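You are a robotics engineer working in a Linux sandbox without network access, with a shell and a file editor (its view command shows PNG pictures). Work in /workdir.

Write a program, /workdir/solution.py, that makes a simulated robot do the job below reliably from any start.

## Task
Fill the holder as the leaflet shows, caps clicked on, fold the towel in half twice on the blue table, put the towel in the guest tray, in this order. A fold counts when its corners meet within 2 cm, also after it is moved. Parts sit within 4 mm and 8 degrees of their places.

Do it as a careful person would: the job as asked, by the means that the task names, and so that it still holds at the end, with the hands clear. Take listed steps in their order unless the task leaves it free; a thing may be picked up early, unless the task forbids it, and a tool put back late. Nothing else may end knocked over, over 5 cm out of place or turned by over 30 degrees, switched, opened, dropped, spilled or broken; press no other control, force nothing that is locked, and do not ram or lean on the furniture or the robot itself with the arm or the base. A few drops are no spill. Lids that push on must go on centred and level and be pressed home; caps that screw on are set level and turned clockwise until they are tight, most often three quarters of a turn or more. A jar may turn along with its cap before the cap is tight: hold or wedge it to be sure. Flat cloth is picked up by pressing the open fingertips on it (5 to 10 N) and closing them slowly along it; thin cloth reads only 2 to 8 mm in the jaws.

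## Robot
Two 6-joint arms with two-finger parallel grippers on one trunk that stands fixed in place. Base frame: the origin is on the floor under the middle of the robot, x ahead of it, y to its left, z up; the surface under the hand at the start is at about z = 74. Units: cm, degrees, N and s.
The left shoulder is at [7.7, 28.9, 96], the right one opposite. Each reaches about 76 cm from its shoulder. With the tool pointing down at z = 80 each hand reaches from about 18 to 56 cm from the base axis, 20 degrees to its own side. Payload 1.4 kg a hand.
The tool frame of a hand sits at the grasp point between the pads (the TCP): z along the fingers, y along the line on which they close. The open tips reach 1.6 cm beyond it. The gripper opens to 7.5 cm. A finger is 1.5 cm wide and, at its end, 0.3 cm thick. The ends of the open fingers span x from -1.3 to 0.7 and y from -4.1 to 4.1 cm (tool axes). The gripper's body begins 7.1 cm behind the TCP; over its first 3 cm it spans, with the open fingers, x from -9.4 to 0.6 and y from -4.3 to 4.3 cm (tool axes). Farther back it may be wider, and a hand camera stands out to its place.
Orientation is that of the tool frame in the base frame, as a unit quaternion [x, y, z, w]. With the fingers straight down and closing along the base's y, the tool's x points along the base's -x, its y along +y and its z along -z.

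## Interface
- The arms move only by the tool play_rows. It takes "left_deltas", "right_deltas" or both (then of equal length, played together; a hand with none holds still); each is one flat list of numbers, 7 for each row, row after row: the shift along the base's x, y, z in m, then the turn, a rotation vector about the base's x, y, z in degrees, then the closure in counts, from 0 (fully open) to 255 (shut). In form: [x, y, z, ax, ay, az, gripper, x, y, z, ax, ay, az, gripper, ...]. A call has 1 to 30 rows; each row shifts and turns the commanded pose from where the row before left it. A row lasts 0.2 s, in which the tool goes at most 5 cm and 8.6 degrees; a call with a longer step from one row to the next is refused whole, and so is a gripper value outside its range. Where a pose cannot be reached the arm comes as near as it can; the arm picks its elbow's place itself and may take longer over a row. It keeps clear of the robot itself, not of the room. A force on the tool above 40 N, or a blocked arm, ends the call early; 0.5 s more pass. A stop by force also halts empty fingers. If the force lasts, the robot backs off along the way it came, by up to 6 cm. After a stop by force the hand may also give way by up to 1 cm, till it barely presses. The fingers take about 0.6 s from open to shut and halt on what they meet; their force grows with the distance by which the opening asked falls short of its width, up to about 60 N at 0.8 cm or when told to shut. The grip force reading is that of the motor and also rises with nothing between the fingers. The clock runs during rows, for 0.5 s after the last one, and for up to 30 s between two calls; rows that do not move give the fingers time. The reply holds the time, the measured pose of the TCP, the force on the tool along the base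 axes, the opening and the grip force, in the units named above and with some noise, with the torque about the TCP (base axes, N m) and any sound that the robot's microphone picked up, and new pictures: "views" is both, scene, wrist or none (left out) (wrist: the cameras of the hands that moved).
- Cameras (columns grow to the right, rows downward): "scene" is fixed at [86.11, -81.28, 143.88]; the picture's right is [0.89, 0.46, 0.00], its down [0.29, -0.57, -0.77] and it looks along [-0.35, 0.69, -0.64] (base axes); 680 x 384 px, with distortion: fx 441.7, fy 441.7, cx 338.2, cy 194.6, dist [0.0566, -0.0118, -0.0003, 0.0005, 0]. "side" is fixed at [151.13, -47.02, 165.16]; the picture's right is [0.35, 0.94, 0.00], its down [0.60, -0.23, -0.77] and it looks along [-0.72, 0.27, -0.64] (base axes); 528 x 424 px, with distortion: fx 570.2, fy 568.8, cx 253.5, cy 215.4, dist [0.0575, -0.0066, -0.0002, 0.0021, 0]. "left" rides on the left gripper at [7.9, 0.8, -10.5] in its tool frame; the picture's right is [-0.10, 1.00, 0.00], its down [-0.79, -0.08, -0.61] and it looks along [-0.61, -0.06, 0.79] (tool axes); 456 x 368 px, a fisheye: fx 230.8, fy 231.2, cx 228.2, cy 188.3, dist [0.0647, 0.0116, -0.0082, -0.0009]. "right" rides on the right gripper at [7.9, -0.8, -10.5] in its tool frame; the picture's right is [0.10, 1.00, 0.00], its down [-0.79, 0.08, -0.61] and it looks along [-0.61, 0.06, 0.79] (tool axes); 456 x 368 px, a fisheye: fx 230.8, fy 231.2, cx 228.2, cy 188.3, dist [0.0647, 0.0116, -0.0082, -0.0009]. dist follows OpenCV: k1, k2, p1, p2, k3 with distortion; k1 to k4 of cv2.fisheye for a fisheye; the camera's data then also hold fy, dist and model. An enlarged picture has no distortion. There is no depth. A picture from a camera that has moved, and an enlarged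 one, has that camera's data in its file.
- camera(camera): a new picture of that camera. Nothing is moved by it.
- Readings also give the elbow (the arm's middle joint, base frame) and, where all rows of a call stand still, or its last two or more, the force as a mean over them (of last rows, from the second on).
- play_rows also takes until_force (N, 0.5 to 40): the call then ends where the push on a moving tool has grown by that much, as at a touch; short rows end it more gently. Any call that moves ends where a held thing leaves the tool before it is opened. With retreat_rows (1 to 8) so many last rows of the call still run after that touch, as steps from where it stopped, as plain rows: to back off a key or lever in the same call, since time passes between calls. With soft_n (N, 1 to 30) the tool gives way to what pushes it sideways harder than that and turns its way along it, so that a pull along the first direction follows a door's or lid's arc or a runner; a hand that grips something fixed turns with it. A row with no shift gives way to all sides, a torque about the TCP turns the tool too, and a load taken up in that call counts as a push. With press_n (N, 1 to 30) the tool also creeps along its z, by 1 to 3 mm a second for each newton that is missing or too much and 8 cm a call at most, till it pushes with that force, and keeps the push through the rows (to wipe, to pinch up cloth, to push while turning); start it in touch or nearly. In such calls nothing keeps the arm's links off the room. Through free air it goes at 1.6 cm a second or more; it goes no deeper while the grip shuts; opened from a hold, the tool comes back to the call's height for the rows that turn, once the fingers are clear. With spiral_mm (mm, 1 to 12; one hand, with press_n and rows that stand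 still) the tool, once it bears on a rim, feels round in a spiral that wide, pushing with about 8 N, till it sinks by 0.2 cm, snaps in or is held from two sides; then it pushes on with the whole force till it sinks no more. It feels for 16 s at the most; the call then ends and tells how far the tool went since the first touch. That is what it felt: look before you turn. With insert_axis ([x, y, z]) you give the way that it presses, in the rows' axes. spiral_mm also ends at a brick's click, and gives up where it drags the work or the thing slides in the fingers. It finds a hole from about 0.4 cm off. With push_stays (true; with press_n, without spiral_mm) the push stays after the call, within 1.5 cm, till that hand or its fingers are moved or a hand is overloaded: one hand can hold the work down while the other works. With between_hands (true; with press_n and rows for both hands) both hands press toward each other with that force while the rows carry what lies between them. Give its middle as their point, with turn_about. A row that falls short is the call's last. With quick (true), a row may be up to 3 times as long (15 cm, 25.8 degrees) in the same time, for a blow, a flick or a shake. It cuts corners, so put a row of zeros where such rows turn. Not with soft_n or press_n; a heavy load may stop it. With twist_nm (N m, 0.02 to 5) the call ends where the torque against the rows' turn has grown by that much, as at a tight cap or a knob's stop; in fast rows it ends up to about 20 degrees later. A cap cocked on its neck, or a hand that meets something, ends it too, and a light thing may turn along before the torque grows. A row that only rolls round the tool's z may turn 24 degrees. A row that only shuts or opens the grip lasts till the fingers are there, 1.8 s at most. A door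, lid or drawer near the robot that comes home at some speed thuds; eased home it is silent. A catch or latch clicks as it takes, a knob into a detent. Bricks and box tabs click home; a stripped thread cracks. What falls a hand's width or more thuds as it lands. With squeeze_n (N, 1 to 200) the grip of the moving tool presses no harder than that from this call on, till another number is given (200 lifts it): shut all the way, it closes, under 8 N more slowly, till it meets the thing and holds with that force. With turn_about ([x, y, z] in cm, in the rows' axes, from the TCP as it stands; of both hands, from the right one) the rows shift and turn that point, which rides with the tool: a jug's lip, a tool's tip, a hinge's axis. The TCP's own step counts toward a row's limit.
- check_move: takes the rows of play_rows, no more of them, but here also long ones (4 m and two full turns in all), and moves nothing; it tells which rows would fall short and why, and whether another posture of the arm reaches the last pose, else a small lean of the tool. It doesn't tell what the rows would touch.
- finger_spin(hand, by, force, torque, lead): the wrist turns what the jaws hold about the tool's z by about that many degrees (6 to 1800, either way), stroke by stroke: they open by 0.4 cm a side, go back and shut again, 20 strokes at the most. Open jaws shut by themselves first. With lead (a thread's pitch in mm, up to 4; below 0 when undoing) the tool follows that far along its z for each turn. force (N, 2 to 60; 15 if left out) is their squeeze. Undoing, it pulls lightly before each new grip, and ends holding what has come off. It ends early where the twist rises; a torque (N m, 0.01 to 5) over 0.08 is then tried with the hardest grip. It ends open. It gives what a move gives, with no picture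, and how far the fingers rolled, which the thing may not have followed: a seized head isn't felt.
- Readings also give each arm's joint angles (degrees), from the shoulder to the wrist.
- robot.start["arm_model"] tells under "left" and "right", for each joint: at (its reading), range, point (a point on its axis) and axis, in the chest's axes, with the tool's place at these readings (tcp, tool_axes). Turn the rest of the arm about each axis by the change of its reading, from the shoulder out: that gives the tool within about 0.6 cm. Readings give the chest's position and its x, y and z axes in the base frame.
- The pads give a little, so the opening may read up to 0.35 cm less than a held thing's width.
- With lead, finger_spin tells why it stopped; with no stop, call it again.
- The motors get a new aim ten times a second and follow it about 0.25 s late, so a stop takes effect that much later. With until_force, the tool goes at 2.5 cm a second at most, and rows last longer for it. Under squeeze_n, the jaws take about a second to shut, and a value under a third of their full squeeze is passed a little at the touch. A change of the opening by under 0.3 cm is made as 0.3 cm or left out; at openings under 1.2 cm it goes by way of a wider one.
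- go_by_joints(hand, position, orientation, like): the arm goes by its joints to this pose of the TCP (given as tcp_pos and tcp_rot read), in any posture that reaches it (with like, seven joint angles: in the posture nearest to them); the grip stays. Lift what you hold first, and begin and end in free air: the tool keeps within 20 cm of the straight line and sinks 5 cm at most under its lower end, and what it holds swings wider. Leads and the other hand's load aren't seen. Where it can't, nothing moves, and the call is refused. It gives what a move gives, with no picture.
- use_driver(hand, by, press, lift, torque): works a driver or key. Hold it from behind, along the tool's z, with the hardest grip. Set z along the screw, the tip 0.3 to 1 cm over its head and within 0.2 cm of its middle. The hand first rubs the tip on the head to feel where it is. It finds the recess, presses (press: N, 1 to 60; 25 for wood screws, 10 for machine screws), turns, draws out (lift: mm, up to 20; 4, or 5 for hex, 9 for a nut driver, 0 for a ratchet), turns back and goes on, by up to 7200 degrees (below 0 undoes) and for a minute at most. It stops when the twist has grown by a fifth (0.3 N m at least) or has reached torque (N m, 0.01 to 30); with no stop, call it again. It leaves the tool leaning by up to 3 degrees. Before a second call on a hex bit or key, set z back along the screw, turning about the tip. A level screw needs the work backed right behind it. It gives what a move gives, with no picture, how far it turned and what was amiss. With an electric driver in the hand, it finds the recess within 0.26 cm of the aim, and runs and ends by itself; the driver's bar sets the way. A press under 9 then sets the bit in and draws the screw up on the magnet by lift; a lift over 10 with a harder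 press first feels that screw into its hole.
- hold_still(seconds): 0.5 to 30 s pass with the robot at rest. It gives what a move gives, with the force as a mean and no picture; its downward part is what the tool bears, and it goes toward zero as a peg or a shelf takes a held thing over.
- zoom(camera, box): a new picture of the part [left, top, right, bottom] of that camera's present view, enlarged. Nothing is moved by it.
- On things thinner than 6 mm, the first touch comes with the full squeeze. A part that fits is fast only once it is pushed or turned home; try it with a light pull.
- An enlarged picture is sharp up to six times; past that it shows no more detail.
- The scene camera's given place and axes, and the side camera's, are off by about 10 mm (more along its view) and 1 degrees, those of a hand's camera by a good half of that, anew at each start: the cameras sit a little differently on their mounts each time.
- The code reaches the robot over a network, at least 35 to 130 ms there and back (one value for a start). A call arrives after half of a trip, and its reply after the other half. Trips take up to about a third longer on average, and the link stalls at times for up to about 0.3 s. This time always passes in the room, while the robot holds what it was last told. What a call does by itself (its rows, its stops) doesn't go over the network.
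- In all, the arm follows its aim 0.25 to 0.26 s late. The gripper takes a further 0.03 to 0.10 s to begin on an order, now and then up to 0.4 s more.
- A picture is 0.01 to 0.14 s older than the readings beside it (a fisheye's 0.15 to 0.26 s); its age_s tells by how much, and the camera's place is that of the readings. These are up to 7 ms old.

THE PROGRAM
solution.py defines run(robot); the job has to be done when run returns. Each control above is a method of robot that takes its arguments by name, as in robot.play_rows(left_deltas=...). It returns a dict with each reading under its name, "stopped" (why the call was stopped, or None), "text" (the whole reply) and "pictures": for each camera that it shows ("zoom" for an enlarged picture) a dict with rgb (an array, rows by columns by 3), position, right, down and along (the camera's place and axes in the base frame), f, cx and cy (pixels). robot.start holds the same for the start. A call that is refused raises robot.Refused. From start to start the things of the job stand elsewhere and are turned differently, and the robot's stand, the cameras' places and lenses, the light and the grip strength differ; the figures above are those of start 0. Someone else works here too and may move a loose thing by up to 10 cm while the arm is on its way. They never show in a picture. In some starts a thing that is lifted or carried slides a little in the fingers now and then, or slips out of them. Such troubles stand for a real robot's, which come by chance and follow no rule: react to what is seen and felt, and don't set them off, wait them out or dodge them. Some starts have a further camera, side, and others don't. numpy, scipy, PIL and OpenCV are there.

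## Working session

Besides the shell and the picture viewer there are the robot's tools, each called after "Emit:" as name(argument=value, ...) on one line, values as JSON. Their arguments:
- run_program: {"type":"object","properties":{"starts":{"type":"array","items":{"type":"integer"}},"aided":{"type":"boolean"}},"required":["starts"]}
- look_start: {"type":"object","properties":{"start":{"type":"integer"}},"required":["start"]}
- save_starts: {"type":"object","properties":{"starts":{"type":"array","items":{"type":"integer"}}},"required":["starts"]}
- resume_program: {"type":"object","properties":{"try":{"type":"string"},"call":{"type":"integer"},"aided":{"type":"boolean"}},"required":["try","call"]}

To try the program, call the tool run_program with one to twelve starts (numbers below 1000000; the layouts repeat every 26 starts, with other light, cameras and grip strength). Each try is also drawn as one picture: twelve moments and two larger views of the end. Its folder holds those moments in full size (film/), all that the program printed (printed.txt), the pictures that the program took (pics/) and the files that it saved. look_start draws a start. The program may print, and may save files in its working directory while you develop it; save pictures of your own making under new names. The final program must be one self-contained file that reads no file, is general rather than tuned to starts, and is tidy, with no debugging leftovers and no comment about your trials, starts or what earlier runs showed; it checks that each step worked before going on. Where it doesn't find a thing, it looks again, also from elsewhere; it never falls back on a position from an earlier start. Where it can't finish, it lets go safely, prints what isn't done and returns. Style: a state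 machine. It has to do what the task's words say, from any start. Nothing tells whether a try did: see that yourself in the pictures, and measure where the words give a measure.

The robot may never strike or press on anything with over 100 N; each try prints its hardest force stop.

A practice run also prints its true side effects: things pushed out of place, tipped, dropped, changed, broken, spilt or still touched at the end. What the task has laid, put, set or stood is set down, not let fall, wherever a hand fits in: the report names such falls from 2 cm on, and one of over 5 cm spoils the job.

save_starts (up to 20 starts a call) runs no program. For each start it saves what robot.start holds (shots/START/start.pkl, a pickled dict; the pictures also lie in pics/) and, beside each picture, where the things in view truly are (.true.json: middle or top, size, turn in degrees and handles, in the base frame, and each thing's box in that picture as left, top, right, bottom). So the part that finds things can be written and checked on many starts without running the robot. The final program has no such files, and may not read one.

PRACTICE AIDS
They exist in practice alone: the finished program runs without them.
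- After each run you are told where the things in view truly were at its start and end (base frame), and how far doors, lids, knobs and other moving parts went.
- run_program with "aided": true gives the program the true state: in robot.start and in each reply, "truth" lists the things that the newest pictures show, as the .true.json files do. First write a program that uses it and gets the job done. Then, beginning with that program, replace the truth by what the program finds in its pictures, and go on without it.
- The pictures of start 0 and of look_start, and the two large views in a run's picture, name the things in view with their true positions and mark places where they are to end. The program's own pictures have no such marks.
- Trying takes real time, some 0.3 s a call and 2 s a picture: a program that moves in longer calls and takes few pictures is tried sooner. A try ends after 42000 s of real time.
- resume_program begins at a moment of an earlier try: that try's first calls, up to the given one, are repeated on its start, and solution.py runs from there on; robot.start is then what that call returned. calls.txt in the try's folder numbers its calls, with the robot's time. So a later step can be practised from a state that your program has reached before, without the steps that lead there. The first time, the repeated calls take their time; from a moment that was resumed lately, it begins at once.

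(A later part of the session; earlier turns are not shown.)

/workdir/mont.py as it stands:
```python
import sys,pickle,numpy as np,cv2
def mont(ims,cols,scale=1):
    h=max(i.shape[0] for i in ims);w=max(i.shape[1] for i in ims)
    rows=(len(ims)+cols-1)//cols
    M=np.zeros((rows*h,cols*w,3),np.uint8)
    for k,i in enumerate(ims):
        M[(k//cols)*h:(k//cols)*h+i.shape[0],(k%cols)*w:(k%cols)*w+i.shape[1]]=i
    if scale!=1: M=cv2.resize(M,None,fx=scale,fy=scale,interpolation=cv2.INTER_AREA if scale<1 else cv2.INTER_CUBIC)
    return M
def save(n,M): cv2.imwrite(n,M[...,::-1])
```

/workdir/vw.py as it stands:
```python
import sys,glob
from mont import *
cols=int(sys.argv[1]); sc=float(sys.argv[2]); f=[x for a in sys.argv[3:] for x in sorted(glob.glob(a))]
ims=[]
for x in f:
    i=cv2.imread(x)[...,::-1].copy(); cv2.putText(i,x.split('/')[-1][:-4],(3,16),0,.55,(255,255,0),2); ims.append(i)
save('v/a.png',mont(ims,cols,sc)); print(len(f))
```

```bash
cd /workdir && cat src/h_strokes.py
```

```text
# ---------------------------------------------------------------------------------------------
# Planning the ways of the towel
# ---------------------------------------------------------------------------------------------

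NIP = np.array([0.2, 0.0, 1.6])
TILTS = np.arange(-25, 76, 7.5)
SWIVELS_ON_CLOTH = np.arange(-60, 61, 20)
LEANS = np.array([-20, -10, 0, 12, 24, 36, 48])
# Degrees by which the hand's stance may stray: while the cloth lies, bends, hangs from both hands and from one.
FIRM, EASY, FREE, LOOSE = 5, 20, 35, 60
SHAKING_HEIGHTS = (48, 43, 38)
DEAR = 10
ARM_LENGTH = 81


class EdgeGrip:
    """A pinch across an edge: one fingertip bears on the cloth, the other sweeps the hem up against it.

    The first rests so high over the table and drags the cloth for a share of the closing. The hand therefore leans more
    and more as it closes: by the degrees given at least, and further where the arm can. A good catch reads more than its bulk.
    """

    def __init__(self, layers, along, opening, lean, rest, press=5.0, drag=0.0, clear=1.0, floor=-0.3, rows=8, bulk=0.0):
        self.layers, self.along, self.opening, self.lean, self.press, self.clear = layers, along, opening, lean, press, clear
        self.bulk, self.hem, self.gaps = bulk, opening - clear, np.linspace(opening, min(1 + 0.3 * layers, 1.6), rows)
        leans = np.degrees(np.arcsin(rest / (self.gaps + 0.3)))
        self.outer_finger = stroke(along, clear - (1 - drag) * (opening - self.gaps), floor, leans, 0)
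        shut_at = drag * (opening - self.gaps[-1]) - self.hem
        self.start = np.array([[min(3.5, along + 2), -1, 10, leans[0], EASY], [along, shut_at, 0, self.lean, FIRM]])


def stroke(along, outward, height, lean, give):
    """A way for the fingertips in the axes of a corner."""
    return np.stack(np.broadcast_arrays(along, outward, height, lean, give), -1).astype(float)


def first_fold_strokes(grip):
    """Peeling the towel up, laying its lower half away from the robot, and bringing the upper half back.

    The lower edge must meet the table on a shallow slope, or it would roll under.
    """
    angles, radius = np.radians([90, 70, 55, 35, 20, 0]), 12.25 - grip.hem
    peel = stroke(0, -grip.hem - np.array([1, 4]), [6, 14], grip.lean, 10)
    lay = stroke(0, [4, 3, -0.5, -4, -6.5, -10.4, -13.5, -14.5], [27, 25.2, 24, 23, 22, 18.5, 15.5, 12.5], grip.lean, 10)
    arc = stroke(0, radius * np.cos(angles) - 12.25, 1.7 + 0.9 * radius * np.sin(angles), grip.lean, [10] * 5 + [FIRM])
    return np.r_[grip.start, peel], np.r_[lay, arc]


def second_fold_stroke(grip):
    """The pinch, an arc to the strip's other end, and the way out from under the hem."""
    angles, radius = np.radians(np.arange(18, 181, 18)), LONG / 2 - grip.hem - 1.0
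    shares = (1 - np.cos(angles)) / 2
    arc = stroke(grip.along, -grip.hem - 2 * radius * shares, 2.8 * shares + 0.8 * radius * np.sin(angles),
                 np.linspace(grip.lean, 5, 10), [EASY] * 9 + [15])
    return np.r_[grip.start, arc, arc[-1:] + (0, -2.5, 3.5, 0, 0)]


def stack_lifting_stroke(grip):
    """The stack is held close by its corners, which keeps them together, so it hangs askew."""
    return np.r_[grip.start, stroke(grip.along + np.array([0, 0.6, 1.7, 3.4]), -grip.hem - np.array([0, 3, 8, 12]),
                                    [5, 11, 18, 25], grip.lean, [10, 15, EASY, EASY])]


def stack_laying_stroke(run_up):
    """Laying the stack down with the crease first, and the way out. With a run-up shorter than itself it lies less smoothly."""
    rest = np.array([1, 0.955, 0.85, 0.715, 0.57, 0.36, 0.17, 0])
    lay = stroke(STACK_GRIP.along + np.minimum(6.4 * rest, 5.6), -3.2 - run_up * rest, [25.5, 21.5, 19.5, 17, 14, 9.5, 5.2, 2],
                 [35, 37, 39, 41, 43, 43, 35, 22], [EASY] + [8] * 6 + [FIRM])
    return np.r_[lay, lay[-1:] + (0, 2, 2.5, 10, 3)]


SHEET_GRIP = EdgeGrip(layers=1, along=2.0, opening=4.2, lean=15, rest=0.43)
HEM_GRIP = EdgeGrip(layers=1, along=0.0, opening=3.5, lean=15, rest=0.43)
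STRIP_GRIP = EdgeGrip(layers=2, along=6.5, opening=5.0, lean=22, rest=0.8, drag=0.65)
STACK_GRIP = EdgeGrip(layers=4, along=2.7, opening=6.5, lean=26, rest=1.2, press=12.0, drag=0.25, rows=15, bulk=0.6)
# With both fingertips lightly on the cloth, only its top layer comes along.
TOP_GRIP = EdgeGrip(layers=0, along=2.0, opening=3.2, lean=0, rest=0.0, press=2.0, clear=-1.5, floor=-0.8)
PEEL, FIRST_FOLD = first_fold_strokes(HEM_GRIP)
SECOND_FOLD = second_fold_stroke(STRIP_GRIP)
LIFT_STACK = stack_lifting_stroke(STACK_GRIP)
# Where the stack hangs before it is laid down, in the axes of the corner to be.
HANGING_STACK = grid([0, 8, 16], [-24.5, -20], [8, 16])


def effort(arm, poses, opening):
    """How awkward poses are for an arm: without end where they are out of reach or something is in the way."""
    angles, slack = arm.reach(poses)
    cost, near = np.full(slack.shape, np.inf), slack > 1
    centres, radii = arm.balls(angles[near], opening)
    over_table = np.where(radii > 1.3, centres[..., 2] - TABLE_Z - 1.5, 9)
    room = (np.minimum(arm.scene.gap(centres, hollow=True, margin=0.7), over_table) - radii) * np.where(radii < 0.7, 2.5, 1)
    room = np.minimum(room.min(-1), arm.body_room(angles[near], opening))
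    cost[near] = np.where(room > 0.3, 8 / np.minimum(slack[near], 16) + 1 / np.clip(room, 0.3, 3), np.inf)
    return cost


class Course:
    """An arm's way through frames for its fingertips, priced for each stance (tilt) of the hand.

    At each frame the hand may tilt and swivel from that stance by about the degrees given, and lean more or less.
    """

    def __init__(self, arm, frames, give, opening, swivels=(0,), leans=(0,)):
        stances, choices = grid([0], TILTS), grid(swivels, TILTS, leans)
        holds = turn(0, -choices[:, 2]) @ tool_pose(0 * UP, *choices[:, :2].T) @ shift(-NIP)
        self.options = frames[..., None, :, :] @ holds
        straying = (norm(stances[:, None] - choices[:, :2]) / np.reshape(give, (-1, 1, 1))) ** 2
        leaning = (choices[:, 2] / np.where(place(frames)[..., 2:] > TABLE_Z + 1, 30, 3)) ** 2
        cost = (effort(arm, self.options, opening) + leaning)[..., None, :] + straying
        self.picks, cost = cost.argmin(-1), cost.min(-1)
        self.costs = cost.mean(-2) + 0.3 * cost.max(-2) + abs(TILTS - 10) / 40
        self.arm, self.cost = arm, self.costs.min(-1)

    @classmethod
    def along(cls, arm, opening, *parts, **freedom):
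        """The course for strokes, each given with its corner."""
        frames = np.concatenate([corner.frames(rows) for corner, rows in parts], -3)
        return cls(arm, frames, np.concatenate([rows[:, 4] for _, rows in parts]), opening, **freedom)

    def poses(self, stance=None):
        stance = self.costs.argmin() if stance is None else stance
        if np.isinf(self.costs[stance]):
            raise Trouble(f'the {self.arm.hand} arm has no way with the towel')
        return self.options[np.arange(len(self.options)), self.picks[:, stance]]


def hem_course(arm, facing, *parts, leans=LEANS):
    """The course of a hand that holds the long edge beside a corner; each stroke is given with its corner."""
    course = Course.along(arm, HEM_GRIP.opening, *[(corner.hem(facing), rows) for corner, rows in parts], leans=facing * leans)
    course.facing = facing
    return course


def hanging_course(arm, facing, frames, give=FREE, pinches=np.empty((0, 4, 4)), opening=3.0):
    """A course on which the towel hangs from a hand that faces left (1), right (-1) or about ahead (0)."""
    freedom = dict(leans=facing * LEANS) if facing else dict(swivels=SWIVELS_ON_CLOTH)
    gives = [FIRM, 10, EASY][:len(pinches)] + [EASY if facing else give] * len(frames)
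    course = Course(arm, np.r_[pinches, frames @ turn(2, 90 * facing) @ turn(0, -12 * facing)], gives, opening, **freedom)
    course.facing = facing
    return course


def cheapest(courses):
    return min(courses, key=lambda course: course.cost)


def apart(courses):
    """The least distance between the two arms along their courses."""
    (left, left_radii), (right, right_radii) = (course.arm.balls(course.arm.reach(course.poses())[0], 3.5) for course in courses)
    return (norm(left[:, :, None] - right[:, None]) - left_radii[:, None] - right_radii).min()


def feasible(courses, dearest=DEAR):
    return all(course.cost < dearest for course in courses) and apart(courses) > 2


def room_round(scene, frames, length, depth):
    cloth = carry(frames, grid(np.linspace(0, depth, 6), np.linspace(-0.5, 0.5, 13) * length, [1]))
    return np.minimum(scene.gap(cloth), scene.inset(cloth) - 1.5).min(-1)


def sites(scene, length, depth):
    """Free rectangles on the table, as the middles of their near sides, and the room round them."""
    along, inset, yaw = grid(np.arange(-33, 25, 3), np.arange(4, 17, 1.5), [-16, -8, 0, 8, 16]).T
    along = along + carry(inverse(scene.table), place(scene.holder))[0]
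    frames = scene.table @ shift(np.c_[along, inset, 0 * yaw]) @ turn(2, 90 + yaw)
    room = room_round(scene, frames, length, depth)
    return frames[room > 1.5], room[room > 1.5]


class Berth:
    """An arm's best way of laying a stack in the tray, for each stance; off the middle or a little askew if need be."""

    def __init__(self, arm, side):
        end, skew, aside, along, cut = grid([0, 180], np.arange(-24, 25, 8), np.arange(-3.6, 3.7, 1.2),
                                            [-1.2, 0, 1, 2], [0, 1.5, 3, 4.5, 7]).T
        frames = (arm.scene.tray @ turn(2, end) @ shift(np.c_[aside, side * along, 0 * end]) @ turn(2, skew)
                  @ shift([-SHORT / 4, side * LONG / 4, 0]))
        hanging = carry(frames, HANGING_STACK * (1, side, 1))
        brushing = -np.minimum(body_gap(hanging), arm.scene.gap(hanging)).min(1, initial=0)
        prices = 0.6 * (abs(skew) / 6 + abs(aside)) ** 2 + 0.3 * along ** 2 + 0.4 * cut ** 2 + 4 * brushing
        self.costs, self.ways = np.full(len(TILTS), np.inf), {}
        for index in np.argsort(prices):
            if prices[index] > self.costs.min():
                break
            corner, rows = Corner(frames[index], side), stack_laying_stroke(19.5 - cut[index])
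            if norm(place(corner.frames(rows)) - arm.linkage.base).max() < ARM_LENGTH:
                course = Course.along(arm, 3, (corner, rows), leans=side * LEANS)
                self.ways.update(dict.fromkeys(np.flatnonzero(course.costs + prices[index] < self.costs), (course, corner)))
                self.costs = np.minimum(self.costs, course.costs + prices[index])

    def plan(self, stance):
        """The hand's poses in the stance nearest to this one, and where the stack's corners will lie."""
        if not self.ways:
            raise Trouble('the tray is out of reach')
        stance = np.argmin(self.costs + abs(TILTS - TILTS[stance]))
        course, corner = self.ways[stance]
        return course.poses(stance), corner


def swing_to(arm, goal):
    """The way to a pose on which the hanging stack keeps off the bottles and the robot, by a bow if need be."""
    shares, ways = np.linspace(0, 1, 13)[1:, None], []
    for delay, inward, lift in grid([1, 3], [-6, 0, 6, 12], [0, 4, 8]):
        angles = arm.angles + (arm.reach(goal)[0] - arm.angles) * shares ** (1, delay, delay, delay, 1, 1)
        poses = arm.drift @ arm.calibration.true_links(arm.hand, angles)[:, 6]
        poses = shift((lift * UP - inward * level(arm.heading_to(place(poses)))) * np.sin(np.pi * shares)) @ poses
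        hem = place(poses @ shift(NIP))[:, None] + np.r_[4.5 * CIRCLE, 9 * CIRCLE] - (LONG / 2 + 1) * UP
        bottles = box_gap(arm.scene.holder, (-13, -1.7, -20), (13, 1.7, CEILING - TABLE_Z), hem)
        room = np.minimum(bottles, body_gap(hem) + 2).min(1).clip(-9, 2.5)
        ways.append((effort(arm, poses, 1.5).clip(0, 50).max() + (delay + abs(inward) + lift) / 12 - room.sum(), poses))
    return min(ways, key=lambda way: way[0])[1]


def hem_costs(arms, edges, rows, leans=LEANS[2::2]):
    """What a stroke costs both arms from the ends of each of these long edges."""
    return sum(np.min([hem_course(arm, facing, (corner, rows), leans=leans).cost for facing in (1, -1)], 0)
               for arm, corner in zip(arms, Corner.pair(edges)))


def folding_site(arms):
    """Where the strip's open side should lie so that all that follows is in reach, and the side of its flap."""
    frames, room = sites(arms[0].scene, LONG + 2, SHORT / 2 + 0.5)
    first = 12 / np.minimum(room, 6) + hem_costs(arms, frames, FIRST_FOLD[[-1]])
    near = first < first.min() + DEAR
    frames, first = frames[near], 12 / np.minimum(room[near], 6) + hem_costs(arms, frames[near], FIRST_FOLD[[0, 7, -1]])
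    frames, first = frames[np.isfinite(first)], first[np.isfinite(first)]
    ends, plans = Corner.pair(frames), []
    for flap, end in (ends, ends[::-1]):
        berths = {arm: Berth(arm, end.side).costs for arm in arms}
        carries = [(Course.along(arm, STACK_GRIP.opening, (end, LIFT_STACK[[1, -1]])).costs + berth).min(-1)
                   for arm, berth in berths.items() if np.isfinite(berth).any()]
        cost = first + np.min(carries, 0, initial=np.inf)
        for index in np.argsort(cost)[:min(40, np.isfinite(cost).sum())]:
            flips = (Corner(flap.pose[index] @ shift([(0, 0, 0), (-2, 0, 0)]), flap.side), SECOND_FOLD[1::2])
            second = np.min([Course.along(arm, STRIP_GRIP.opening, flips).cost for arm in arms], 0).clip(0, (np.inf, DEAR)).mean()
            plans.append((cost[index] + second, index, flap.side))
    cost, index, side = min(plans, default=(np.inf, 0, 0))
    if np.isinf(cost):
        raise Trouble('there is no place to fold the towel')
    return frames[index], side


def spreading_stroke(hang, depth, run_up):
    """Laying a towel that hangs so far from two hands away from the robot; a long run-up keeps its lower edge flat."""
    heights = np.r_[hang + np.array([3, 1.2, -1.6, -4.5]), np.linspace(hang - 8, 2.5, 4)]
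    ahead = np.r_[-run_up, 1 - run_up, 5.2 - run_up / 2, 9.3, hang - heights[4:] + (5.3, 5.5, 4.2, 2.5)]
    return stroke(np.minimum(ahead, depth - 2), 0, heights, 0, FREE)


def spreading_site(arms):
    """The place where the towel can be laid out deepest with its near corners easy to pinch, and that depth."""
    scene, (frames, _) = arms[0].scene, sites(arms[0].scene, LONG + 4, 16)
    pinches = sum(hem_costs(arms, frames @ shift(stray), PEEL[:2], LEANS[2:3]) for stray in ((-2, 1, 0), (3, -1, 0))) / 2
    near = pinches < pinches.min() + DEAR
    frames, pinches, plans = frames[near], pinches[near], []
    for depth in (26, 24, 22, 19, 16):
        room = room_round(scene, frames, LONG + 4, depth)
        for index in np.flatnonzero(room > 1.5):
            plans.append((pinches[index] + 6 / min(room[index], 4) - depth / 2.5, index, depth))
    for _, index, depth in sorted(plans):
        strokes = [corner.frames(spreading_stroke(SHORT - 1.5, depth, 4)) for corner in Corner.pair(frames[index], LONG - 2)]
        if feasible([hanging_course(arm, 0, way) for arm, way in zip(arms, strokes)], DEAR / 2):
            return frames[index], depth
    raise Trouble('there is no place to spread the towel')


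def plan_fold(arms, footprint, tips, site, least):
    """Both arms' courses for the first fold and the corners they start from, if a long edge lies flat."""
    for pair in permutations([tip for tip in tips if tip.flat and tip.corner.score > least], 2):
        left, right = corners = [tip.corner for tip in pair]
        in_line = max(left.points_to(right.point), right.points_to(left.point)) < 30
        if left.side > right.side and in_line and footprint.promise(*pair) > 2:
            courses = [cheapest(hem_course(arm, facing, (corner, PEEL), (end, FIRST_FOLD)) for facing in (1, -1))
                       for arm, corner, end in zip(arms, corners, Corner.pair(site))]
            if feasible(courses):
                return courses, corners
    return None


def course_from(arm, tip, frames, give, other=None, top=None):
    """The easiest course that begins with a pinch at a tip of the towel and goes on through these frames.

    The towel hangs smoothest from a pinch across the edge that leads to the other hand's tip.
    Given the height of the top layer, the hand takes only that.
    """
    def side_for(heading):
        return 1 if wrap(heading - azimuth(frames[0, :3, 0])) > 0 else -1

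    def way(grip, nip, outward, price):
        side = side_for(outward)
        return grip, Corner(flat_pose(*nip[:2], outward - 90 * side) @ shift([-grip.along, side * grip.hem, 0]), side), 0, price

    corner = tip.corner
    ways = [way(TOP_GRIP if top else STRIP_GRIP, tip.point - 4 * level(tip.outward), tip.outward + swing, 2 + abs(swing) / 25)
            for swing in (0, -25, 25, -50, 50)]
    if tip.flat and not top:
        ways.append(way(SHEET_GRIP, place(corner.frames(SHEET_GRIP.start)[1]), corner.heading + 90 * corner.side, 1.5))
    if tip.flat and other and corner.points_to(other.point) < 20:
        ways += [(HEM_GRIP, hem, side_for(hem.heading), -1) for hem in map(corner.hem, (1, -1))]
    courses = []
    for grip, hem, facing, price in ways:
        hem = Corner(raised(hem.pose, top or 0), hem.side)
        pinches = raised(hem.frames(grip.start)[1], np.array([0, 4, 10.5]))
        course = hanging_course(arm, facing, frames, give, pinches, grip.opening + 2)
        fingers = place(hem.frames(stroke(grip.along, np.linspace(-grip.hem, grip.clear, 6), 0, 0, 0)))
        astride_rim = abs(arm.scene.within_tray(fingers)).min() < 1.5
        course.grip, course.hem, course.cost = grip, hem, course.cost + price + DEAR * astride_rim
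        courses.append(course)
    return cheapest(courses)


def plan_spread(arms, tips, site):
    """Both arms' courses from a pinch at two tips of the towel to where it hangs over the site."""
    tips = sorted(tips, key=lambda tip: -tip.point @ site[:3, 1])
    middles = raised(between(edge_between(*tips), site @ shift([-1.5, 0, 0]), [0.1, 0.3, 0.55, 0.8, 1]),
                     np.array([17, 23, 27, 29, 29]))
    ends = Corner.pair(middles, norm(tips[0].point - tips[1].point) - 8)
    courses = [course_from(arm, tip, end.pose, FREE, other) for arm, tip, other, end in zip(arms, tips, tips[::-1], ends)]
    return courses if feasible(courses) else None


def plan_laying(holds, site, depth, span):
    """Courses that lay the hanging towel out: from lower down, less deep, to one side or more steeply if need be.

    The ends of a diagonal are pinched again afterward, so they are kept well off the far things.
    """
    hang = np.clip(LONG * SHORT / (span + 3) - 1.5, 22, 33)
    depth = min(depth, 20) if span > LONG + 1 else depth
    changes = grid([0, 2, 5], [0, 4, 8, 12], [0, 3, -3, 7, -7], [0, 3, 6])
    for lower, shorter, aside, steeper in changes[np.argsort(abs(changes) @ (2, 1, 0.7, 0.6))]:
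        way = spreading_stroke(hang - lower, depth - shorter, 7.5 - steeper)
        courses = [hanging_course(hold.arm, hold.facing, end.frames(way))
                   for hold, end in zip(holds, Corner.pair(site @ shift([0, aside, 0]), span))]
        if feasible(courses):
            return courses
    raise Trouble('there is no room to lay the towel out')


def shaking_lane(scene, site, depth):
    """The ends of a free line across the middle of the spreading site."""
    lanes = carry(site @ shift(grid([min(depth, 22) / 2], [0, 3, -3, 6, -6, 9, -9], [0])), [(0, 24, 0), (0, -24, 0)])
    return lanes[scene.gap(lanes + UP).min(1).clip(0, 6).argmax()]


def halves(lane):
    return np.linspace(*lane, 5)[[[0, 2], [1, 3], [2, 4]]]


def shaking_frames(arm, nip, lanes, height):
    """Ways from a pinch up to where the towel hangs free, and down a slope that lays it out in a lane."""
    shares = np.array([(0.1, 0.1, 0.45), (0.3, 0.3, 0.68), (0.65, 0.65, 0.88), (1, 1, 1)])
    for lane in lanes:
        for start, end in (lane, lane[::-1]):
            points = np.r_[nip + (start + height * UP - nip) * shares, np.linspace(start + height * UP, end + 2 * UP, 7)[1:]]
            yield shift(points) @ turn(2, arm.heading_to(points))


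def plan_shake(arms, tips, lanes, top=None):
    """The easiest course that hangs the towel from one of its tips, the first if it can be, and lays it in a lane."""
    for tip in tips:
        for height in SHAKING_HEIGHTS:
            course = cheapest(course_from(arm, tip, frames, LOOSE, top=top) for arm in arms
                              for frames in shaking_frames(arm, tip.point - 3 * level(tip.outward), lanes, height))
            if course.cost < DEAR:
                return course
    return None


def plan_rescue(arms, lane):
    """The easiest course on which one of the hands that still hold the towel lays it in a lane, or in a part of it."""
    for lanes, height in product(([lane], halves(lane)), SHAKING_HEIGHTS):
        course = cheapest(hanging_course(arm, 0, frames, LOOSE) for arm in arms
                          for frames in shaking_frames(arm, nip_of(arm), lanes, height))
        if course.cost < DEAR:
            return course
    return None
```

```bash
cd /workdir && cat src/i_folding.py
```

```text
# ---------------------------------------------------------------------------------------------
# Handling the towel
# ---------------------------------------------------------------------------------------------

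# How far the upper corners are set back from the lower ones, along and outward, at the end that stays and at the flap.
SETBACKS = np.array([(-0.1, -0.35), (0.6, -1.1)])
FLIP_LEAN = 10
RETRY_LEANS = (0, 4, -4, 8)


def nip_of(arm):
    return place(arm.pose @ shift(NIP))


def pinching(arm):
    return arm.load is None and arm.closure > 250


def holds_cloth(arm):
    return pinching(arm) and arm.gap > 0.01 and arm.reading('finger_force') > 1.5


def check_hold(arms):
    if not all(map(holds_cloth, arms)):
        raise Trouble('the towel has slipped from the fingers')


def fine_way(arm, poses):
    """The fingertips' way, as read, in straight legs on which the wrist's joints turn evenly and so keep to their ranges."""
    def quartered(points):
        return np.r_[np.concatenate(np.linspace(points[:-1], points[1:], 4, endpoint=False, axis=1)), points[-1:]]

    way = arm.linkage.tool(quartered(np.r_[[arm.linkage.solve(arm.command)[0]], arm.aim_for(np.array(poses))]))
    way = np.r_[[arm.command], way[1:]] @ shift(NIP)
    way[:, :3, 3] = quartered(place(way[::4]))
    return way


def sweep(paths, speed=3.0, held=True):
    """Leads the fingertips of one hand or both through their poses, in step."""
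    ways = {arm: fine_way(arm, poses) for arm, poses in paths.items()}
    steps = np.array([difference(way[:-1], way[1:]) for way in ways.values()])
    time = np.r_[0, np.cumsum(np.maximum(norm(steps[..., :3]) / speed, norm(steps[..., 3:]) / 7).max(0) + 1e-6)]
    moments = np.interp(eased(int(np.ceil(1.32 * time[-1]))) * time[-1], time, np.arange(len(time)))
    legs = np.minimum(moments.astype(int), len(time) - 2)
    rows = {arm: arm.rows(np.concatenate([between(way[leg], way[leg + 1], [moment - leg]) for leg, moment in zip(legs, moments)])
                          @ shift(-NIP)) for arm, way in ways.items()}
    reply = next(iter(paths)).link.play(rows)
    if reply['stopped']:
        raise Trouble(f'the hands stopped: {reply["stopped"]}')
    if held:
        check_hold(paths)


def note_lag(arms):
    """The lag that friction has left will be much the same after a further move in the same direction."""
    for arm in arms:
        arm.lag = (arm.linkage.solve(arm.command)[0] - arm.reach(arm.pose)[0]).clip(-2 * PLAY, 2 * PLAY)


def sight_corner(arm, corner, layers, reach=2.5):
    """Looks where a corner lies. If the picture of the strip ends short of it, the opposite corner tells."""
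    view = arm.look()
    seen = corner.fitted([view], layers, reach)
    if layers == 2 and view.label_at(carry(seen.pose, [-0.5, 0, 1])) == UNSEEN:
        seen = corner.opposite().fitted([view], layers, reach).opposite()
    if seen.score < FLAT - 0.15:
        raise Trouble('a corner of the towel does not lie as it did')
    return seen


class Pinch:
    """A hand that takes the hem beside a corner. It looks from the first pose and pinches in the stance of the second."""

    def __init__(self, arm, grip, corner, poses, facing=0):
        self.arm, self.grip, self.corner, self.facing, self.outlook = arm, grip, corner, facing, poses[0]
        self.stance = inverse(corner.hem(facing).frames(grip.start)[1]) @ poses[1]
        self.planned_heading, self.poses, self.stray = corner.heading, None, None

    def aim(self):
        self.corner = sight_corner(self.arm, self.corner, self.grip.layers)

    def leeways(self, poses):
        """What a pinch leaves to spare: in the joints' ranges, and beside the bottles."""
        angles, slack = self.arm.reach(np.r_[poses, raised(poses[:1], 4)])
        centres, radii = self.arm.balls(angles, self.grip.opening)
        return slack.min(), (self.arm.scene.things_gap(centres) - radii).min() - 0.3

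    def hover(self):
        """Brings the open fingertips just over the hem. After a miss the hand leans a little otherwise."""
        arm, grip = self.arm, self.grip
        arm.rise()
        arm.travel(self.outlook, grip.opening)
        self.aim()
        rows = grip.outer_finger + (0, 0, 0, RETRY_LEANS[arm.misses % 4], 0)
        hems = [Corner(shift(self.corner.point) @ turn(2, heading), self.corner.side).hem(self.facing)
                for heading in (self.corner.heading, self.planned_heading)]
        ways = [np.c_[rows[:, :3], np.minimum(rows[:, 3], grip.lean + more)] for more in (15, 7, 0)]
        choices = [hem.frames(way) @ shift(np.outer(grip.gaps / 2, [0, -hem.side, 0])) @ turn(1, tilt) @ self.stance
                   for tilt in (0, -7, 7) for hem in hems for way in ways]
        self.poses = max(choices, key=lambda poses: min(0.5, *self.leeways(poses)))
        if self.leeways(self.poses)[1] < -0.3:
            raise Trouble('the towel lies too close to the bottles')
        arm.line(raised(self.poses[0], 4))
        arm.approach(raised(self.poses[0], 1.8))

    def pressing(self):
        """The rows that set the fingertips down and press, and those that close them slowly."""
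        arm, grip = self.arm, self.grip
        touch = arm.bearing(self.poses[0], NIP, 0)
        poses = np.array([arm.bearing(pose, NIP, grip.press) for pose in self.poses])
        down = np.r_[between(arm.command, touch, [0, 0.4, 0.75, 1]), between(touch, poses[0], [0, 0.5, 1])]
        return arm.rows(down), arm.rows(np.r_[poses, poses[[-1, -1]]], np.r_[grip.gaps[1:], 0, 0])

    def note_stray(self):
        """How far along the hem and outward the fingertips have come down beside their aim."""
        hem = self.corner.hem(self.facing)
        along, outward, _ = (nip_of(self.arm) - carry(self.poses[0], NIP)) @ hem.pose[:3, :3]
        self.stray = np.array([along, hem.side * outward, 0, 0, 0])


class TipPinch(Pinch):
    """A hand that takes the tip at which a course begins; after a miss it tries farther in, or for the top layer lower down."""

    def __init__(self, course, footprint):
        super().__init__(course.arm, course.grip, course.hem, course.poses()[[2, 0]])
        self.footprint = footprint

    def aim(self):
        if self.poses is None:
            if not self.footprint.still_there(self.arm.look()):
                raise Trouble('the towel has been moved')
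        elif self.grip is TOP_GRIP:
            self.corner = Corner(raised(self.corner.pose, -0.6), self.corner.side)
        else:
            self.corner = self.corner.moved(0, -0.7)


def take_hold(*pinches):
    link = pinches[0].arm.link
    for _ in range(3):
        for pinch in sorted(pinches, key=lambda pinch: pinch.arm.parked):
            pinch.hover()
        arms = [pinch.arm for pinch in pinches]
        down, closing = zip(*(pinch.pressing() for pinch in pinches))
        if link.play(dict(zip(arms, down)), squeeze_n=200)['stopped']:
            raise Trouble('the fingers have met something on their way down')
        for pinch in pinches:
            pinch.note_stray()
        if link.play(dict(zip(arms, closing)))['stopped']:
            link.play({arm: [[0, 0, 0, 0, 0, 0, 255]] for arm in arms})
        for arm, pinch in zip(arms, pinches):
            arm.misses = 0 if holds_cloth(arm) and arm.gap > pinch.grip.bulk else arm.misses + 1
        pinches = [pinch for pinch in pinches if pinch.arm.misses]
        if not pinches:
            return
        for pinch in pinches:
            pinch.arm.grip(1.5)
    raise Trouble('the fingers have missed the towel')


def release(arms, opening=3.0, ways_out=None):
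    """Opens slowly, so that the hem unbends, draws the fingers out from under it and goes up."""
    for _ in range(3):
        rows = {arm: np.c_[np.zeros((6, 6)), np.linspace(arm.closure, closure_for(opening), 7)[1:]] for arm in arms}
        if not arms[0].link.play(rows)['stopped']:
            break
    if ways_out:
        sweep(dict(zip(arms, ways_out)), 1.0, held=False)
    for arm in arms:
        arm.rise(1.5)


def stretch(arms):
    """Draws the hands apart till the towel is taut between them, and eases off. Gives their distance."""
    left, right = arms
    way = unit((nip_of(left) - nip_of(right)) * (1, 1, 0))

    def widen(by):
        left.link.play({arm: [np.r_[way * by / 400 * arm.linkage.side, 0, 0, 0, 255]] * 2 for arm in arms})
        check_hold(arms)
        return norm(nip_of(left) - nip_of(right))

    spans = [0, widen(1.5)]
    while spans[-1] - spans[-2] > 0.8 and spans[-1] < DIAGONAL - 3:
        spans.append(widen(1.5))
    return spans[-1] - 0.3


def spread_out(courses, footprint, site, depth):
    take_hold(*(TipPinch(course, footprint) for course in courses))
    sweep({course.arm: course.poses()[1:] for course in courses})
    lay_out(courses, site, depth)


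def lay_out(holds, site, depth):
    """Draws the towel taut as it hangs at the end of these courses, and lays it out away from the robot."""
    arms = [hold.arm for hold in holds]
    courses = plan_laying(holds, site, depth, stretch(arms))
    sweep({course.arm: course.poses()[:1] for course in courses})
    sweep({course.arm: course.poses()[1:] for course in courses}, 2.5)
    release(arms)


def shake_out(course, footprint):
    """Lets the towel hang from one hand, which untangles it, and lays it down at full length."""
    arm, poses = course.arm, course.poses()
    arm.other.park()
    take_hold(TipPinch(course, footprint))
    sweep({arm: poses[1:7]}, 4)
    sweep({arm: poses[7:]})
    release([arm])


def fold_lengthwise(courses, corners, site, flap_side, least):
    """Hangs the towel from the ends of a long edge, lays half of it down and sets these corners on the lower ones.

    The upper half will run on the inside of the second fold, so it is set back a little from the flap's end.
    Gives the middle of the strip's open side; if the lower edge does not come to lie flat, the towel is left hanging.
    """
    arms = [course.arm for course in courses]
    pinches = [Pinch(course.arm, HEM_GRIP, corner, course.poses(), course.facing) for course, corner in zip(courses, corners)]
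    take_hold(*pinches)
    sweep({course.arm: course.poses()[2:len(PEEL) + 1] for course in courses})
    lower = Corner.pair(site, LONG + 0.6)

    def follow(rows, speed, setbacks=SETBACKS):
        ends = [corner.moved(*setback) for corner, setback in zip(lower, setbacks[::-flap_side])]
        sweep({course.arm: hem_course(course.arm, course.facing, (end, rows + pinch.stray)).poses(course.costs.argmin())
               for course, pinch, end in zip(courses, pinches, ends)}, speed)

    follow(FIRST_FOLD[:-4], 2, 0 * SETBACKS)
    for look in range(4):
        seen = [corner.fitted([arm.look()], 1, 4 if look else 6, 20) for arm, corner in zip(arms, lower)]
        length = norm(seen[0].point - seen[1].point)
        hung_short = not look and carry(inverse(site), place(edge_between(*seen)))[0] > 3
        if min(corner.score for corner in seen) < least or abs(length - LONG) > 1.5 or hung_short:
            follow(FIRST_FOLD[[-7, -9, 0]], 2)
            return None
        expected, lower = lower, Corner.pair(edge_between(*seen), length)
        if look and max(norm(corner.point - before.point) for corner, before in zip(lower, expected)) < 1:
            break
        follow(FIRST_FOLD[[-4]], 1.5, 0 * SETBACKS)
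    follow(FIRST_FOLD[-3:-1], 1.5)
    note_lag(arms)
    follow(FIRST_FOLD[-1:], 1)
    release(arms)
    return edge_between(*lower)


def fold_across(arms, flap, end):
    """Flips one end of the strip onto the other. The pinch drags the strip, so half way the hand looks where that end lies."""
    course = cheapest(Course.along(arm, STRIP_GRIP.opening, (flap, SECOND_FOLD)) for arm in arms)
    arm, pinch = course.arm, Pinch(course.arm, STRIP_GRIP, flap, course.poses())
    arm.other.park()
    take_hold(pinch)

    def arc_to(corner):
        arc, landing = SECOND_FOLD[2:], Corner(corner.pose, flap.side).moved(-0.3, LONG)
        from_flap, to_end = pinch.corner.frames(arc), landing.frames(arc + pinch.stray * (1, -1, 0, 0, 0))
        shares = np.linspace(0, 1.1, len(arc)).clip(0, 1)
        frames = np.concatenate([between(a, b, [share]) for a, b, share in zip(from_flap, to_end, shares)])
        way = Course(arm, frames @ turn(0, flap.side * FLIP_LEAN * shares), arc[:, 4], 3, leans=flap.side * LEANS[2:])
        return way.poses(course.costs.argmin())

    end = end.moved(0, -2.3)
    sweep({arm: arc_to(end)[:7]}, 2.5)
    arm.catch_up()
    end = sight_corner(arm, end, 2, 4)
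    poses = arc_to(end)
    sweep({arm: poses[7:-2]}, 2)
    note_lag([arm])
    sweep({arm: poses[-2:-1]}, 1.5)
    release([arm], 3.0, [poses[-1:]])


def take_stack(arms, corner):
    """Lifts the folded towel by the end with its corners. Gives the arm and its stance."""
    courses = [Course.along(arm, STACK_GRIP.opening, (corner, LIFT_STACK)) for arm in arms]
    costs = np.array([course.costs + Berth(course.arm, corner.side).costs for course in courses])
    index, stance = np.unravel_index(costs.argmin(), costs.shape)
    if np.isinf(costs.min()):
        raise Trouble('no arm reaches from the towel to the tray')
    arm, poses = arms[index], courses[index].poses(stance)
    arm.other.park()
    take_hold(Pinch(arm, STACK_GRIP, corner, poses))
    sweep({arm: poses[2:]})
    arm.catch_up()
    return arm, stance


def lay_stack(arm, side, stance):
    """Swings the hanging stack over the tray and lays it in. Gives the heading of its short edges."""
    scene = arm.scene
    for _ in range(3):
        poses, corner = Berth(arm, side).plan(stance)
        sweep({arm: swing_to(arm, poses[0])})
        if not scene.tray_moved([arm.look()] + fixed_views(arm.link, scene)):
            break
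    sweep({arm: poses[1:-1]}, 2)
    release([arm], 3.0, [poses[-1:]])
    return corner.heading


def put_down(arms):
    """Brings whatever the hands still hold well over the table, lowers it as far as there is room, and lets go of it."""
    paths = {}
    for arm in arms:
        height = max(0, (load_foot(arm)[2] if arm.load else nip_of(arm)[2] - 3) - TABLE_Z)
        inward = np.clip(17 - arm.scene.inset(nip_of(arm)), 0, 2 * height) * arm.scene.table[:3, 1]
        paths[arm] = [arm.pose]
        for step in (inward * (arm.load is None), -height * UP):
            way = shift(np.linspace(0, step, 24)) @ paths[arm][-1]
            paths[arm].append(way[np.argmin(np.r_[np.isfinite(effort(arm, way[1:], 3.5)), False])])
    try:
        sweep(paths, held=False)
    finally:
        for arm in arms:
            arm.load = None
        release(arms, 4.2)
```

```bash
cd /workdir && cat crop2.py; ls runs/151_start451/pics | grep png | tail -32 | tr '\n' ' '; echo; ls runs/151_start453/pics | grep png | tail -36 | tr '\n' ' '; cat src/g_towel.py
```

```text
import sys,json,glob
from rp import *
run=sys.argv[1]; p=np.array(sys.argv[2:5],float); a,b=map(int,sys.argv[5:7]); imgs=[]
for f in sorted(glob.glob(f'runs/{run}/pics/*.png')):
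    n=int(os.path.basename(f)[:3])
    if not a<=n<=b: continue
    d=json.load(open(f[:-3]+'json')); d['rgb']=cv2.imread(f)[...,::-1].copy(); v=View(d); px=v.project(p)
    if not np.isfinite(px).all() or (px<0).any() or (px>v.size).any(): continue
    s=int(max(24,9*v.scale(p))); im=cv2.getRectSubPix(d['rgb'],(2*s,2*s),tuple(map(float,px))); im=cv2.resize(im,(160,160),interpolation=cv2.INTER_CUBIC)
    cv2.putText(im,os.path.basename(f)[:6],(2,12),0,.45,(255,255,0),1); imgs.append(im)
show(imgs,10); print(len(imgs))
305_right.png 330_left.png 332_left.png 335_left.png 339_right.png 365_left.png 367_left.png 369_left.png 371_left.png 373_left.png 377_right.png 385_left.png 386_right.png 388_left.png 389_right.png 398_left.png 402_right.png 405_left.png 411_left.png 420_left.png 423_right.png 425_right.png 426_side.png 427_scene.png 429_right.png 436_right.png 437_side.png 438_scene.png 443_side.png 444_scene.png 446_right.png 448_right.png 
658_left.png 662_right.png 664_right.png 676_left.png 679_right.png 681_right.png 686_left.png 725_left.png 728_right.png 730_right.png 734_left.png 757_left.png 760_right.png 762_right.png 766_left.png 773_left.png 774_right.png 776_left.png 777_right.png 787_left.png 790_right.png 792_right.png 798_right.png 806_right.png 808_right.png 810_right.png 811_side.png 812_scene.png 814_right.png 821_right.png 822_side.png 823_scene.png 828_side.png 829_scene.png 832_right.png 834_right.png # ---------------------------------------------------------------------------------------------
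# Seeing the towel
# ---------------------------------------------------------------------------------------------

LONG, SHORT = 39.5, 26.0
DIAGONAL = np.hypot(LONG, SHORT)
FOLDED_DEPTH = 12.55
LAYER = 0.7
CELL = 0.25
# The least score of a corner that lies flat.
FLAT = 0.68
# How far from a corner the long edge is pinched.
INSET = 1.8
BANDS = np.array([0.15, 0.45, 0.9])


def disc(radius):
    return cv2.getStructuringElement(cv2.MORPH_ELLIPSE, (2 * round(radius / CELL) + 1,) * 2)


def corner_plan(side):
    """A square tip of cloth on the bare table, with a white stripe that runs beside its short edge."""
    def band(sign):
        return np.r_[grid(np.arange(1, 7.5), sign * BANDS), grid(-sign * BANDS, [-1, -2, -3, -4, -8.5, -9.5])]

    plan = [(np.array([[0.5, -0.5], [0.5, -1], [1, -0.5]]), {YELLOW: 0.1, TABLE: -0.1}),
            (band(-1), {YELLOW: 0.35, TABLE: -0.35}), (band(1), {YELLOW: -0.35, TABLE: 0.35}),
            (grid([0.9, 1.8, 2.7, 3.6], -np.linspace(4.4, 7.9, 8)), {WHITE: 0.6, OTHER: 0.6, TABLE: -0.3})]
    return [(points * (1, side), worth) for points, worth in plan]


class Corner:
    """A corner that lies flat. Its x runs along the short edge; side is 1 if the cloth lies right of that."""

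    def __init__(self, pose, side, score=0.0):
        self.pose, self.side, self.score = pose, side, score
        self.point, self.heading = place(pose), azimuth(pose[..., :3, 0])

    @classmethod
    def pair(cls, middle, length=LONG):
        """The left and the right end of an edge."""
        return [cls(middle @ shift([0, side * length / 2, 0]), side) for side in (1, -1)]

    def moved(self, along, outward):
        return Corner(self.pose @ shift([along, self.side * outward, 0]), self.side, self.score)

    def opposite(self):
        """Once the towel is folded: the corner at the other end of the short edge."""
        return Corner(self.pose @ shift([FOLDED_DEPTH, 0, 0]) @ turn(2, 180), -self.side, self.score)

    def points_to(self, point):
        """By how many degrees its long edge misses a point."""
        return abs(wrap(azimuth(point - self.point) - self.heading + 90 * self.side))

    def hem(self, facing):
        """Axes for a pinch across the short edge (0), or across the long one by a hand that faces left (1) or right (-1)."""
        return Corner(self.pose @ shift([0, -self.side * INSET, 0]) @ turn(2, 90 * facing), facing) if facing else self

    def frames(self, stroke):
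        """Frames for the fingertips from rows of: way along the short edge, way outward, height and lean."""
        return self.pose[..., None, :, :] @ shift(stroke[:, :3] * (1, self.side, 1)) @ turn(0, -self.side * stroke[:, 3])

    def fitted(self, views, layers=1, reach=2.5, swing=12):
        """The corner as the pictures show it, less the flank of a pile that is seen from the side."""
        z, template = TABLE_Z + LAYER * (layers - 0.5), corner_plan(self.side)
        plan, _ = match_plan(views, z, template, self.point, reach, self.heading + np.arange(-swing, swing + 1, 4), 0.3)
        plan, score = match_plan(views, z, template, plan, 0.5, plan[2] + np.arange(-4, 5), 0.1)
        ahead, aside, above = carry(inverse(flat_pose(*plan)), views[0].eye)
        flank = 0.85 * (layers - 1) / above
        return Corner(flat_pose(*plan), self.side, score).moved(flank * max(-ahead, 0), -flank * max(self.side * aside, 0))


def edge_between(left, right):
    """The middle of the edge between two corners, with x square to it."""
    return flat_pose(*(left.point + right.point)[:2] / 2, azimuth(left.point - right.point) - 90)


class Tip:
    """A place where the towel's outline juts out: perhaps one of its corners."""

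    def __init__(self, footprint, point, fill):
        self.point, self.fill = at_height(point, TABLE_Z), fill
        self.outward = azimuth(point - footprint.points[norm(footprint.points - point) < 5].mean(0))
        guesses = [Corner(flat_pose(*point[:2], self.outward - 135 * side), side) for side in (1, -1)]
        self.corner = max((guess.fitted(footprint.views, 1, 1.5, 20) for guess in guesses), key=lambda corner: corner.score)
        self.striped = footprint.stripe(self.corner, 6.0)

    @property
    def flat(self):
        return self.corner.score > FLAT and self.striped > 0.6 and self.fill > 0.25

    @property
    def likeness(self):
        """How much it looks like a corner, from 0 to 1."""
        return 1.0 if self.flat else np.clip((0.4 - self.fill) * 4, 0, 0.6) + 0.2 * max(self.striped, 0)


class Footprint:
    """The towel from above, as the part of a plane that all pictures show covered by it."""

    def __init__(self, views, around, z):
        axis = np.arange(-45, 45, CELL)
        self.views, self.cells = views, grid(axis + around[0], axis + around[1], [z]).reshape(len(axis), len(axis), 3)
        labels = np.array([view.label_at(self.cells) for view in views])
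        sights, bare = (labels < DARK).sum(0), np.isin(labels, (TABLE, BROWN)).any(0)
        yellow = ((labels == YELLOW).sum(0) > 0.4 * sights) & ~bare
        yellow = cv2.morphologyEx(yellow.astype(np.uint8), cv2.MORPH_OPEN, disc(0.25))
        cloth = cv2.morphologyEx(yellow, cv2.MORPH_CLOSE, disc(2.0)) & ~bare
        count, parts, stats, _ = cv2.connectedComponentsWithStats(cloth)
        self.mask = ndimage.binary_fill_holes(parts == (1 + stats[1:, 4].argmax() if count > 1 else -1))
        self.white = np.isin(labels, (WHITE, OTHER)).sum(0) > 0.4 * sights
        self.points = self.cells[self.mask]
        self.area = len(self.points) * CELL ** 2
        self.hidden = self.cells[(cv2.dilate(self.mask.astype(np.uint8), disc(1.5)) > 0) & (sights == 0)]

    @property
    def middle(self):
        return at_height(self.points.mean(0), TABLE_Z)

    def tips(self):
        fills = cv2.filter2D(self.mask.astype(np.float32), -1, disc(4) / disc(4).sum())
        outline = max(cv2.findContours(self.mask.astype(np.uint8), cv2.RETR_EXTERNAL, cv2.CHAIN_APPROX_NONE)[0], key=len)
        columns, rows = outline[:, 0].T
        fills = ndimage.gaussian_filter1d(fills[rows, columns], 1.5, mode='wrap')
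        jutting = (fills == ndimage.minimum_filter1d(fills, 25, mode='wrap')) & (fills < 0.42)
        return [Tip(self, point, fill) for point, fill in zip(self.cells[rows, columns][jutting], fills[jutting])]

    def box(self, heading):
        """The tightest rectangle round it: the middle of its near side, its depth and length; and the towel's least depth."""
        frames = turn(2, heading + np.arange(-44, 45, 0.5))
        frame = frames[np.ptp(carry(inverse(frames), self.points[::3]), axis=1)[:, :2].prod(1).argmin()]
        ahead, aside, _ = carry(inverse(frame), self.points).T
        counts, borders = np.histogram(aside, 6, (aside.min() + 2, aside.max() - 2))
        near = frame @ shift([ahead.min(), (aside.min() + aside.max()) / 2, TABLE_Z])
        return near, np.ptp(ahead), np.ptp(aside), counts.min() * CELL ** 2 / (borders[1] - borders[0])

    def still_there(self, view):
        core = self.cells[cv2.erode(self.mask.astype(np.uint8), disc(1.0)) > 0]
        labels = view.label_at(core)
        return np.sum(labels == TABLE) < 0.05 * np.sum(labels < DARK) + 100

    def stripe(self, corner, distance):
        """How plainly a white stripe meets a corner's long edge at about this distance from it."""
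        aside = np.arange(-4, 4.1, 0.4)
        lines = carry(corner.pose, grid(np.arange(-0.5, 9, CELL), -corner.side * (distance + aside), [0]))
        index = tuple(np.round((lines - self.cells[0, 0])[:, :2] / CELL).astype(int).clip(0, len(self.cells) - 1).T)
        cloth, white = (layer[index].reshape(-1, len(aside)) for layer in (self.mask, self.white))
        inward = np.cumsum(cloth, 0) * CELL
        whiteness = (cloth & white & (inward > 0.5) & (inward <= 4.5)).sum(0) * CELL / 4
        return whiteness[abs(aside) < 1.7].max() - np.median(whiteness)

    def promise(self, *tips):
        """How well the towel is likely to hang from two tips: best from the ends of a long edge that lies on top."""
        span = norm(tips[0].point - tips[1].point)
        value = (min(span, 44) - 38) / 10 + (tips[0].likeness + tips[1].likeness) / 2
        for tip, other in (tips, tips[::-1]):
            if tip.flat and tip.corner.points_to(other.point) < 18 and span < LONG + 1.5:
                side = tip.corner.side
                edge = Corner(flat_pose(*tip.point[:2], azimuth(other.point - tip.point) + 90 * side), side)
                trust = max(other.likeness, self.area / (LONG * SHORT) - 0.5)
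                return value + np.clip(3 * (self.stripe(edge, LONG / 2 - 0.5) - 0.3), -0.6, 1.5 * trust)
        return value


def survey_towel(arms, around, layers):
    """Looks down on the towel from two places, and again wherever its outline is hidden."""
    aside = arms[0].scene.table[:3, 0] * (9 if layers < 4 else 3)
    in_tray = arms[0].scene.within_tray(around) > 3
    views, targets = fixed_views(arms[0].link, arms[0].scene) if in_tray else [], [around - aside, around + aside]
    for _ in range(3):
        for target in targets:
            views += look_with_either(arms, target, 0.0, WIDE_VIEW, UP)
        footprint = Footprint(views or fixed_views(arms[0].link, arms[0].scene), around, around[2] + LAYER * layers / 2)
        if footprint.area < 100:
            around, views = spot_towel(arms), []
            targets = [around - aside, around + aside]
        elif len(footprint.hidden) * CELL ** 2 > 3:
            targets = footprint.hidden[np.argsort(footprint.hidden @ aside)[[0, -1]]]
        else:
            break
    if footprint.area < 100:
        raise Trouble('the towel is not to be seen')
    return footprint


def fixed_views(link, scene):
    return [scene.view(camera, link.picture(camera)) for camera in link.fixed_cameras]


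def look_at_tray(arms):
    scene = arms[0].scene
    views = look_with_either(arms, place(scene.tray), 0.0, WIDE_VIEW, UP) + fixed_views(arms[0].link, scene)
    if not scene.find_tray(views, place(scene.tray), 14):
        raise Trouble('the tray is not to be seen')


def spot_towel(arms):
    """Where the fixed cameras show the towel."""
    link, scene = arms[0].link, arms[0].scene
    footprint = Footprint(fixed_views(link, scene), carry(scene.holder, [0, -15, 0]), TABLE_Z + 1)
    if footprint.area < 20:
        raise Trouble('the towel is not to be seen')
    return footprint.middle
```

```bash
cd /workdir && python vw.py 4 1 'runs/151_start451/pics/39[0-9]_*.png' 'runs/151_start451/pics/4[0-9][0-9]_[lr]*.png'
```

```text
11
```

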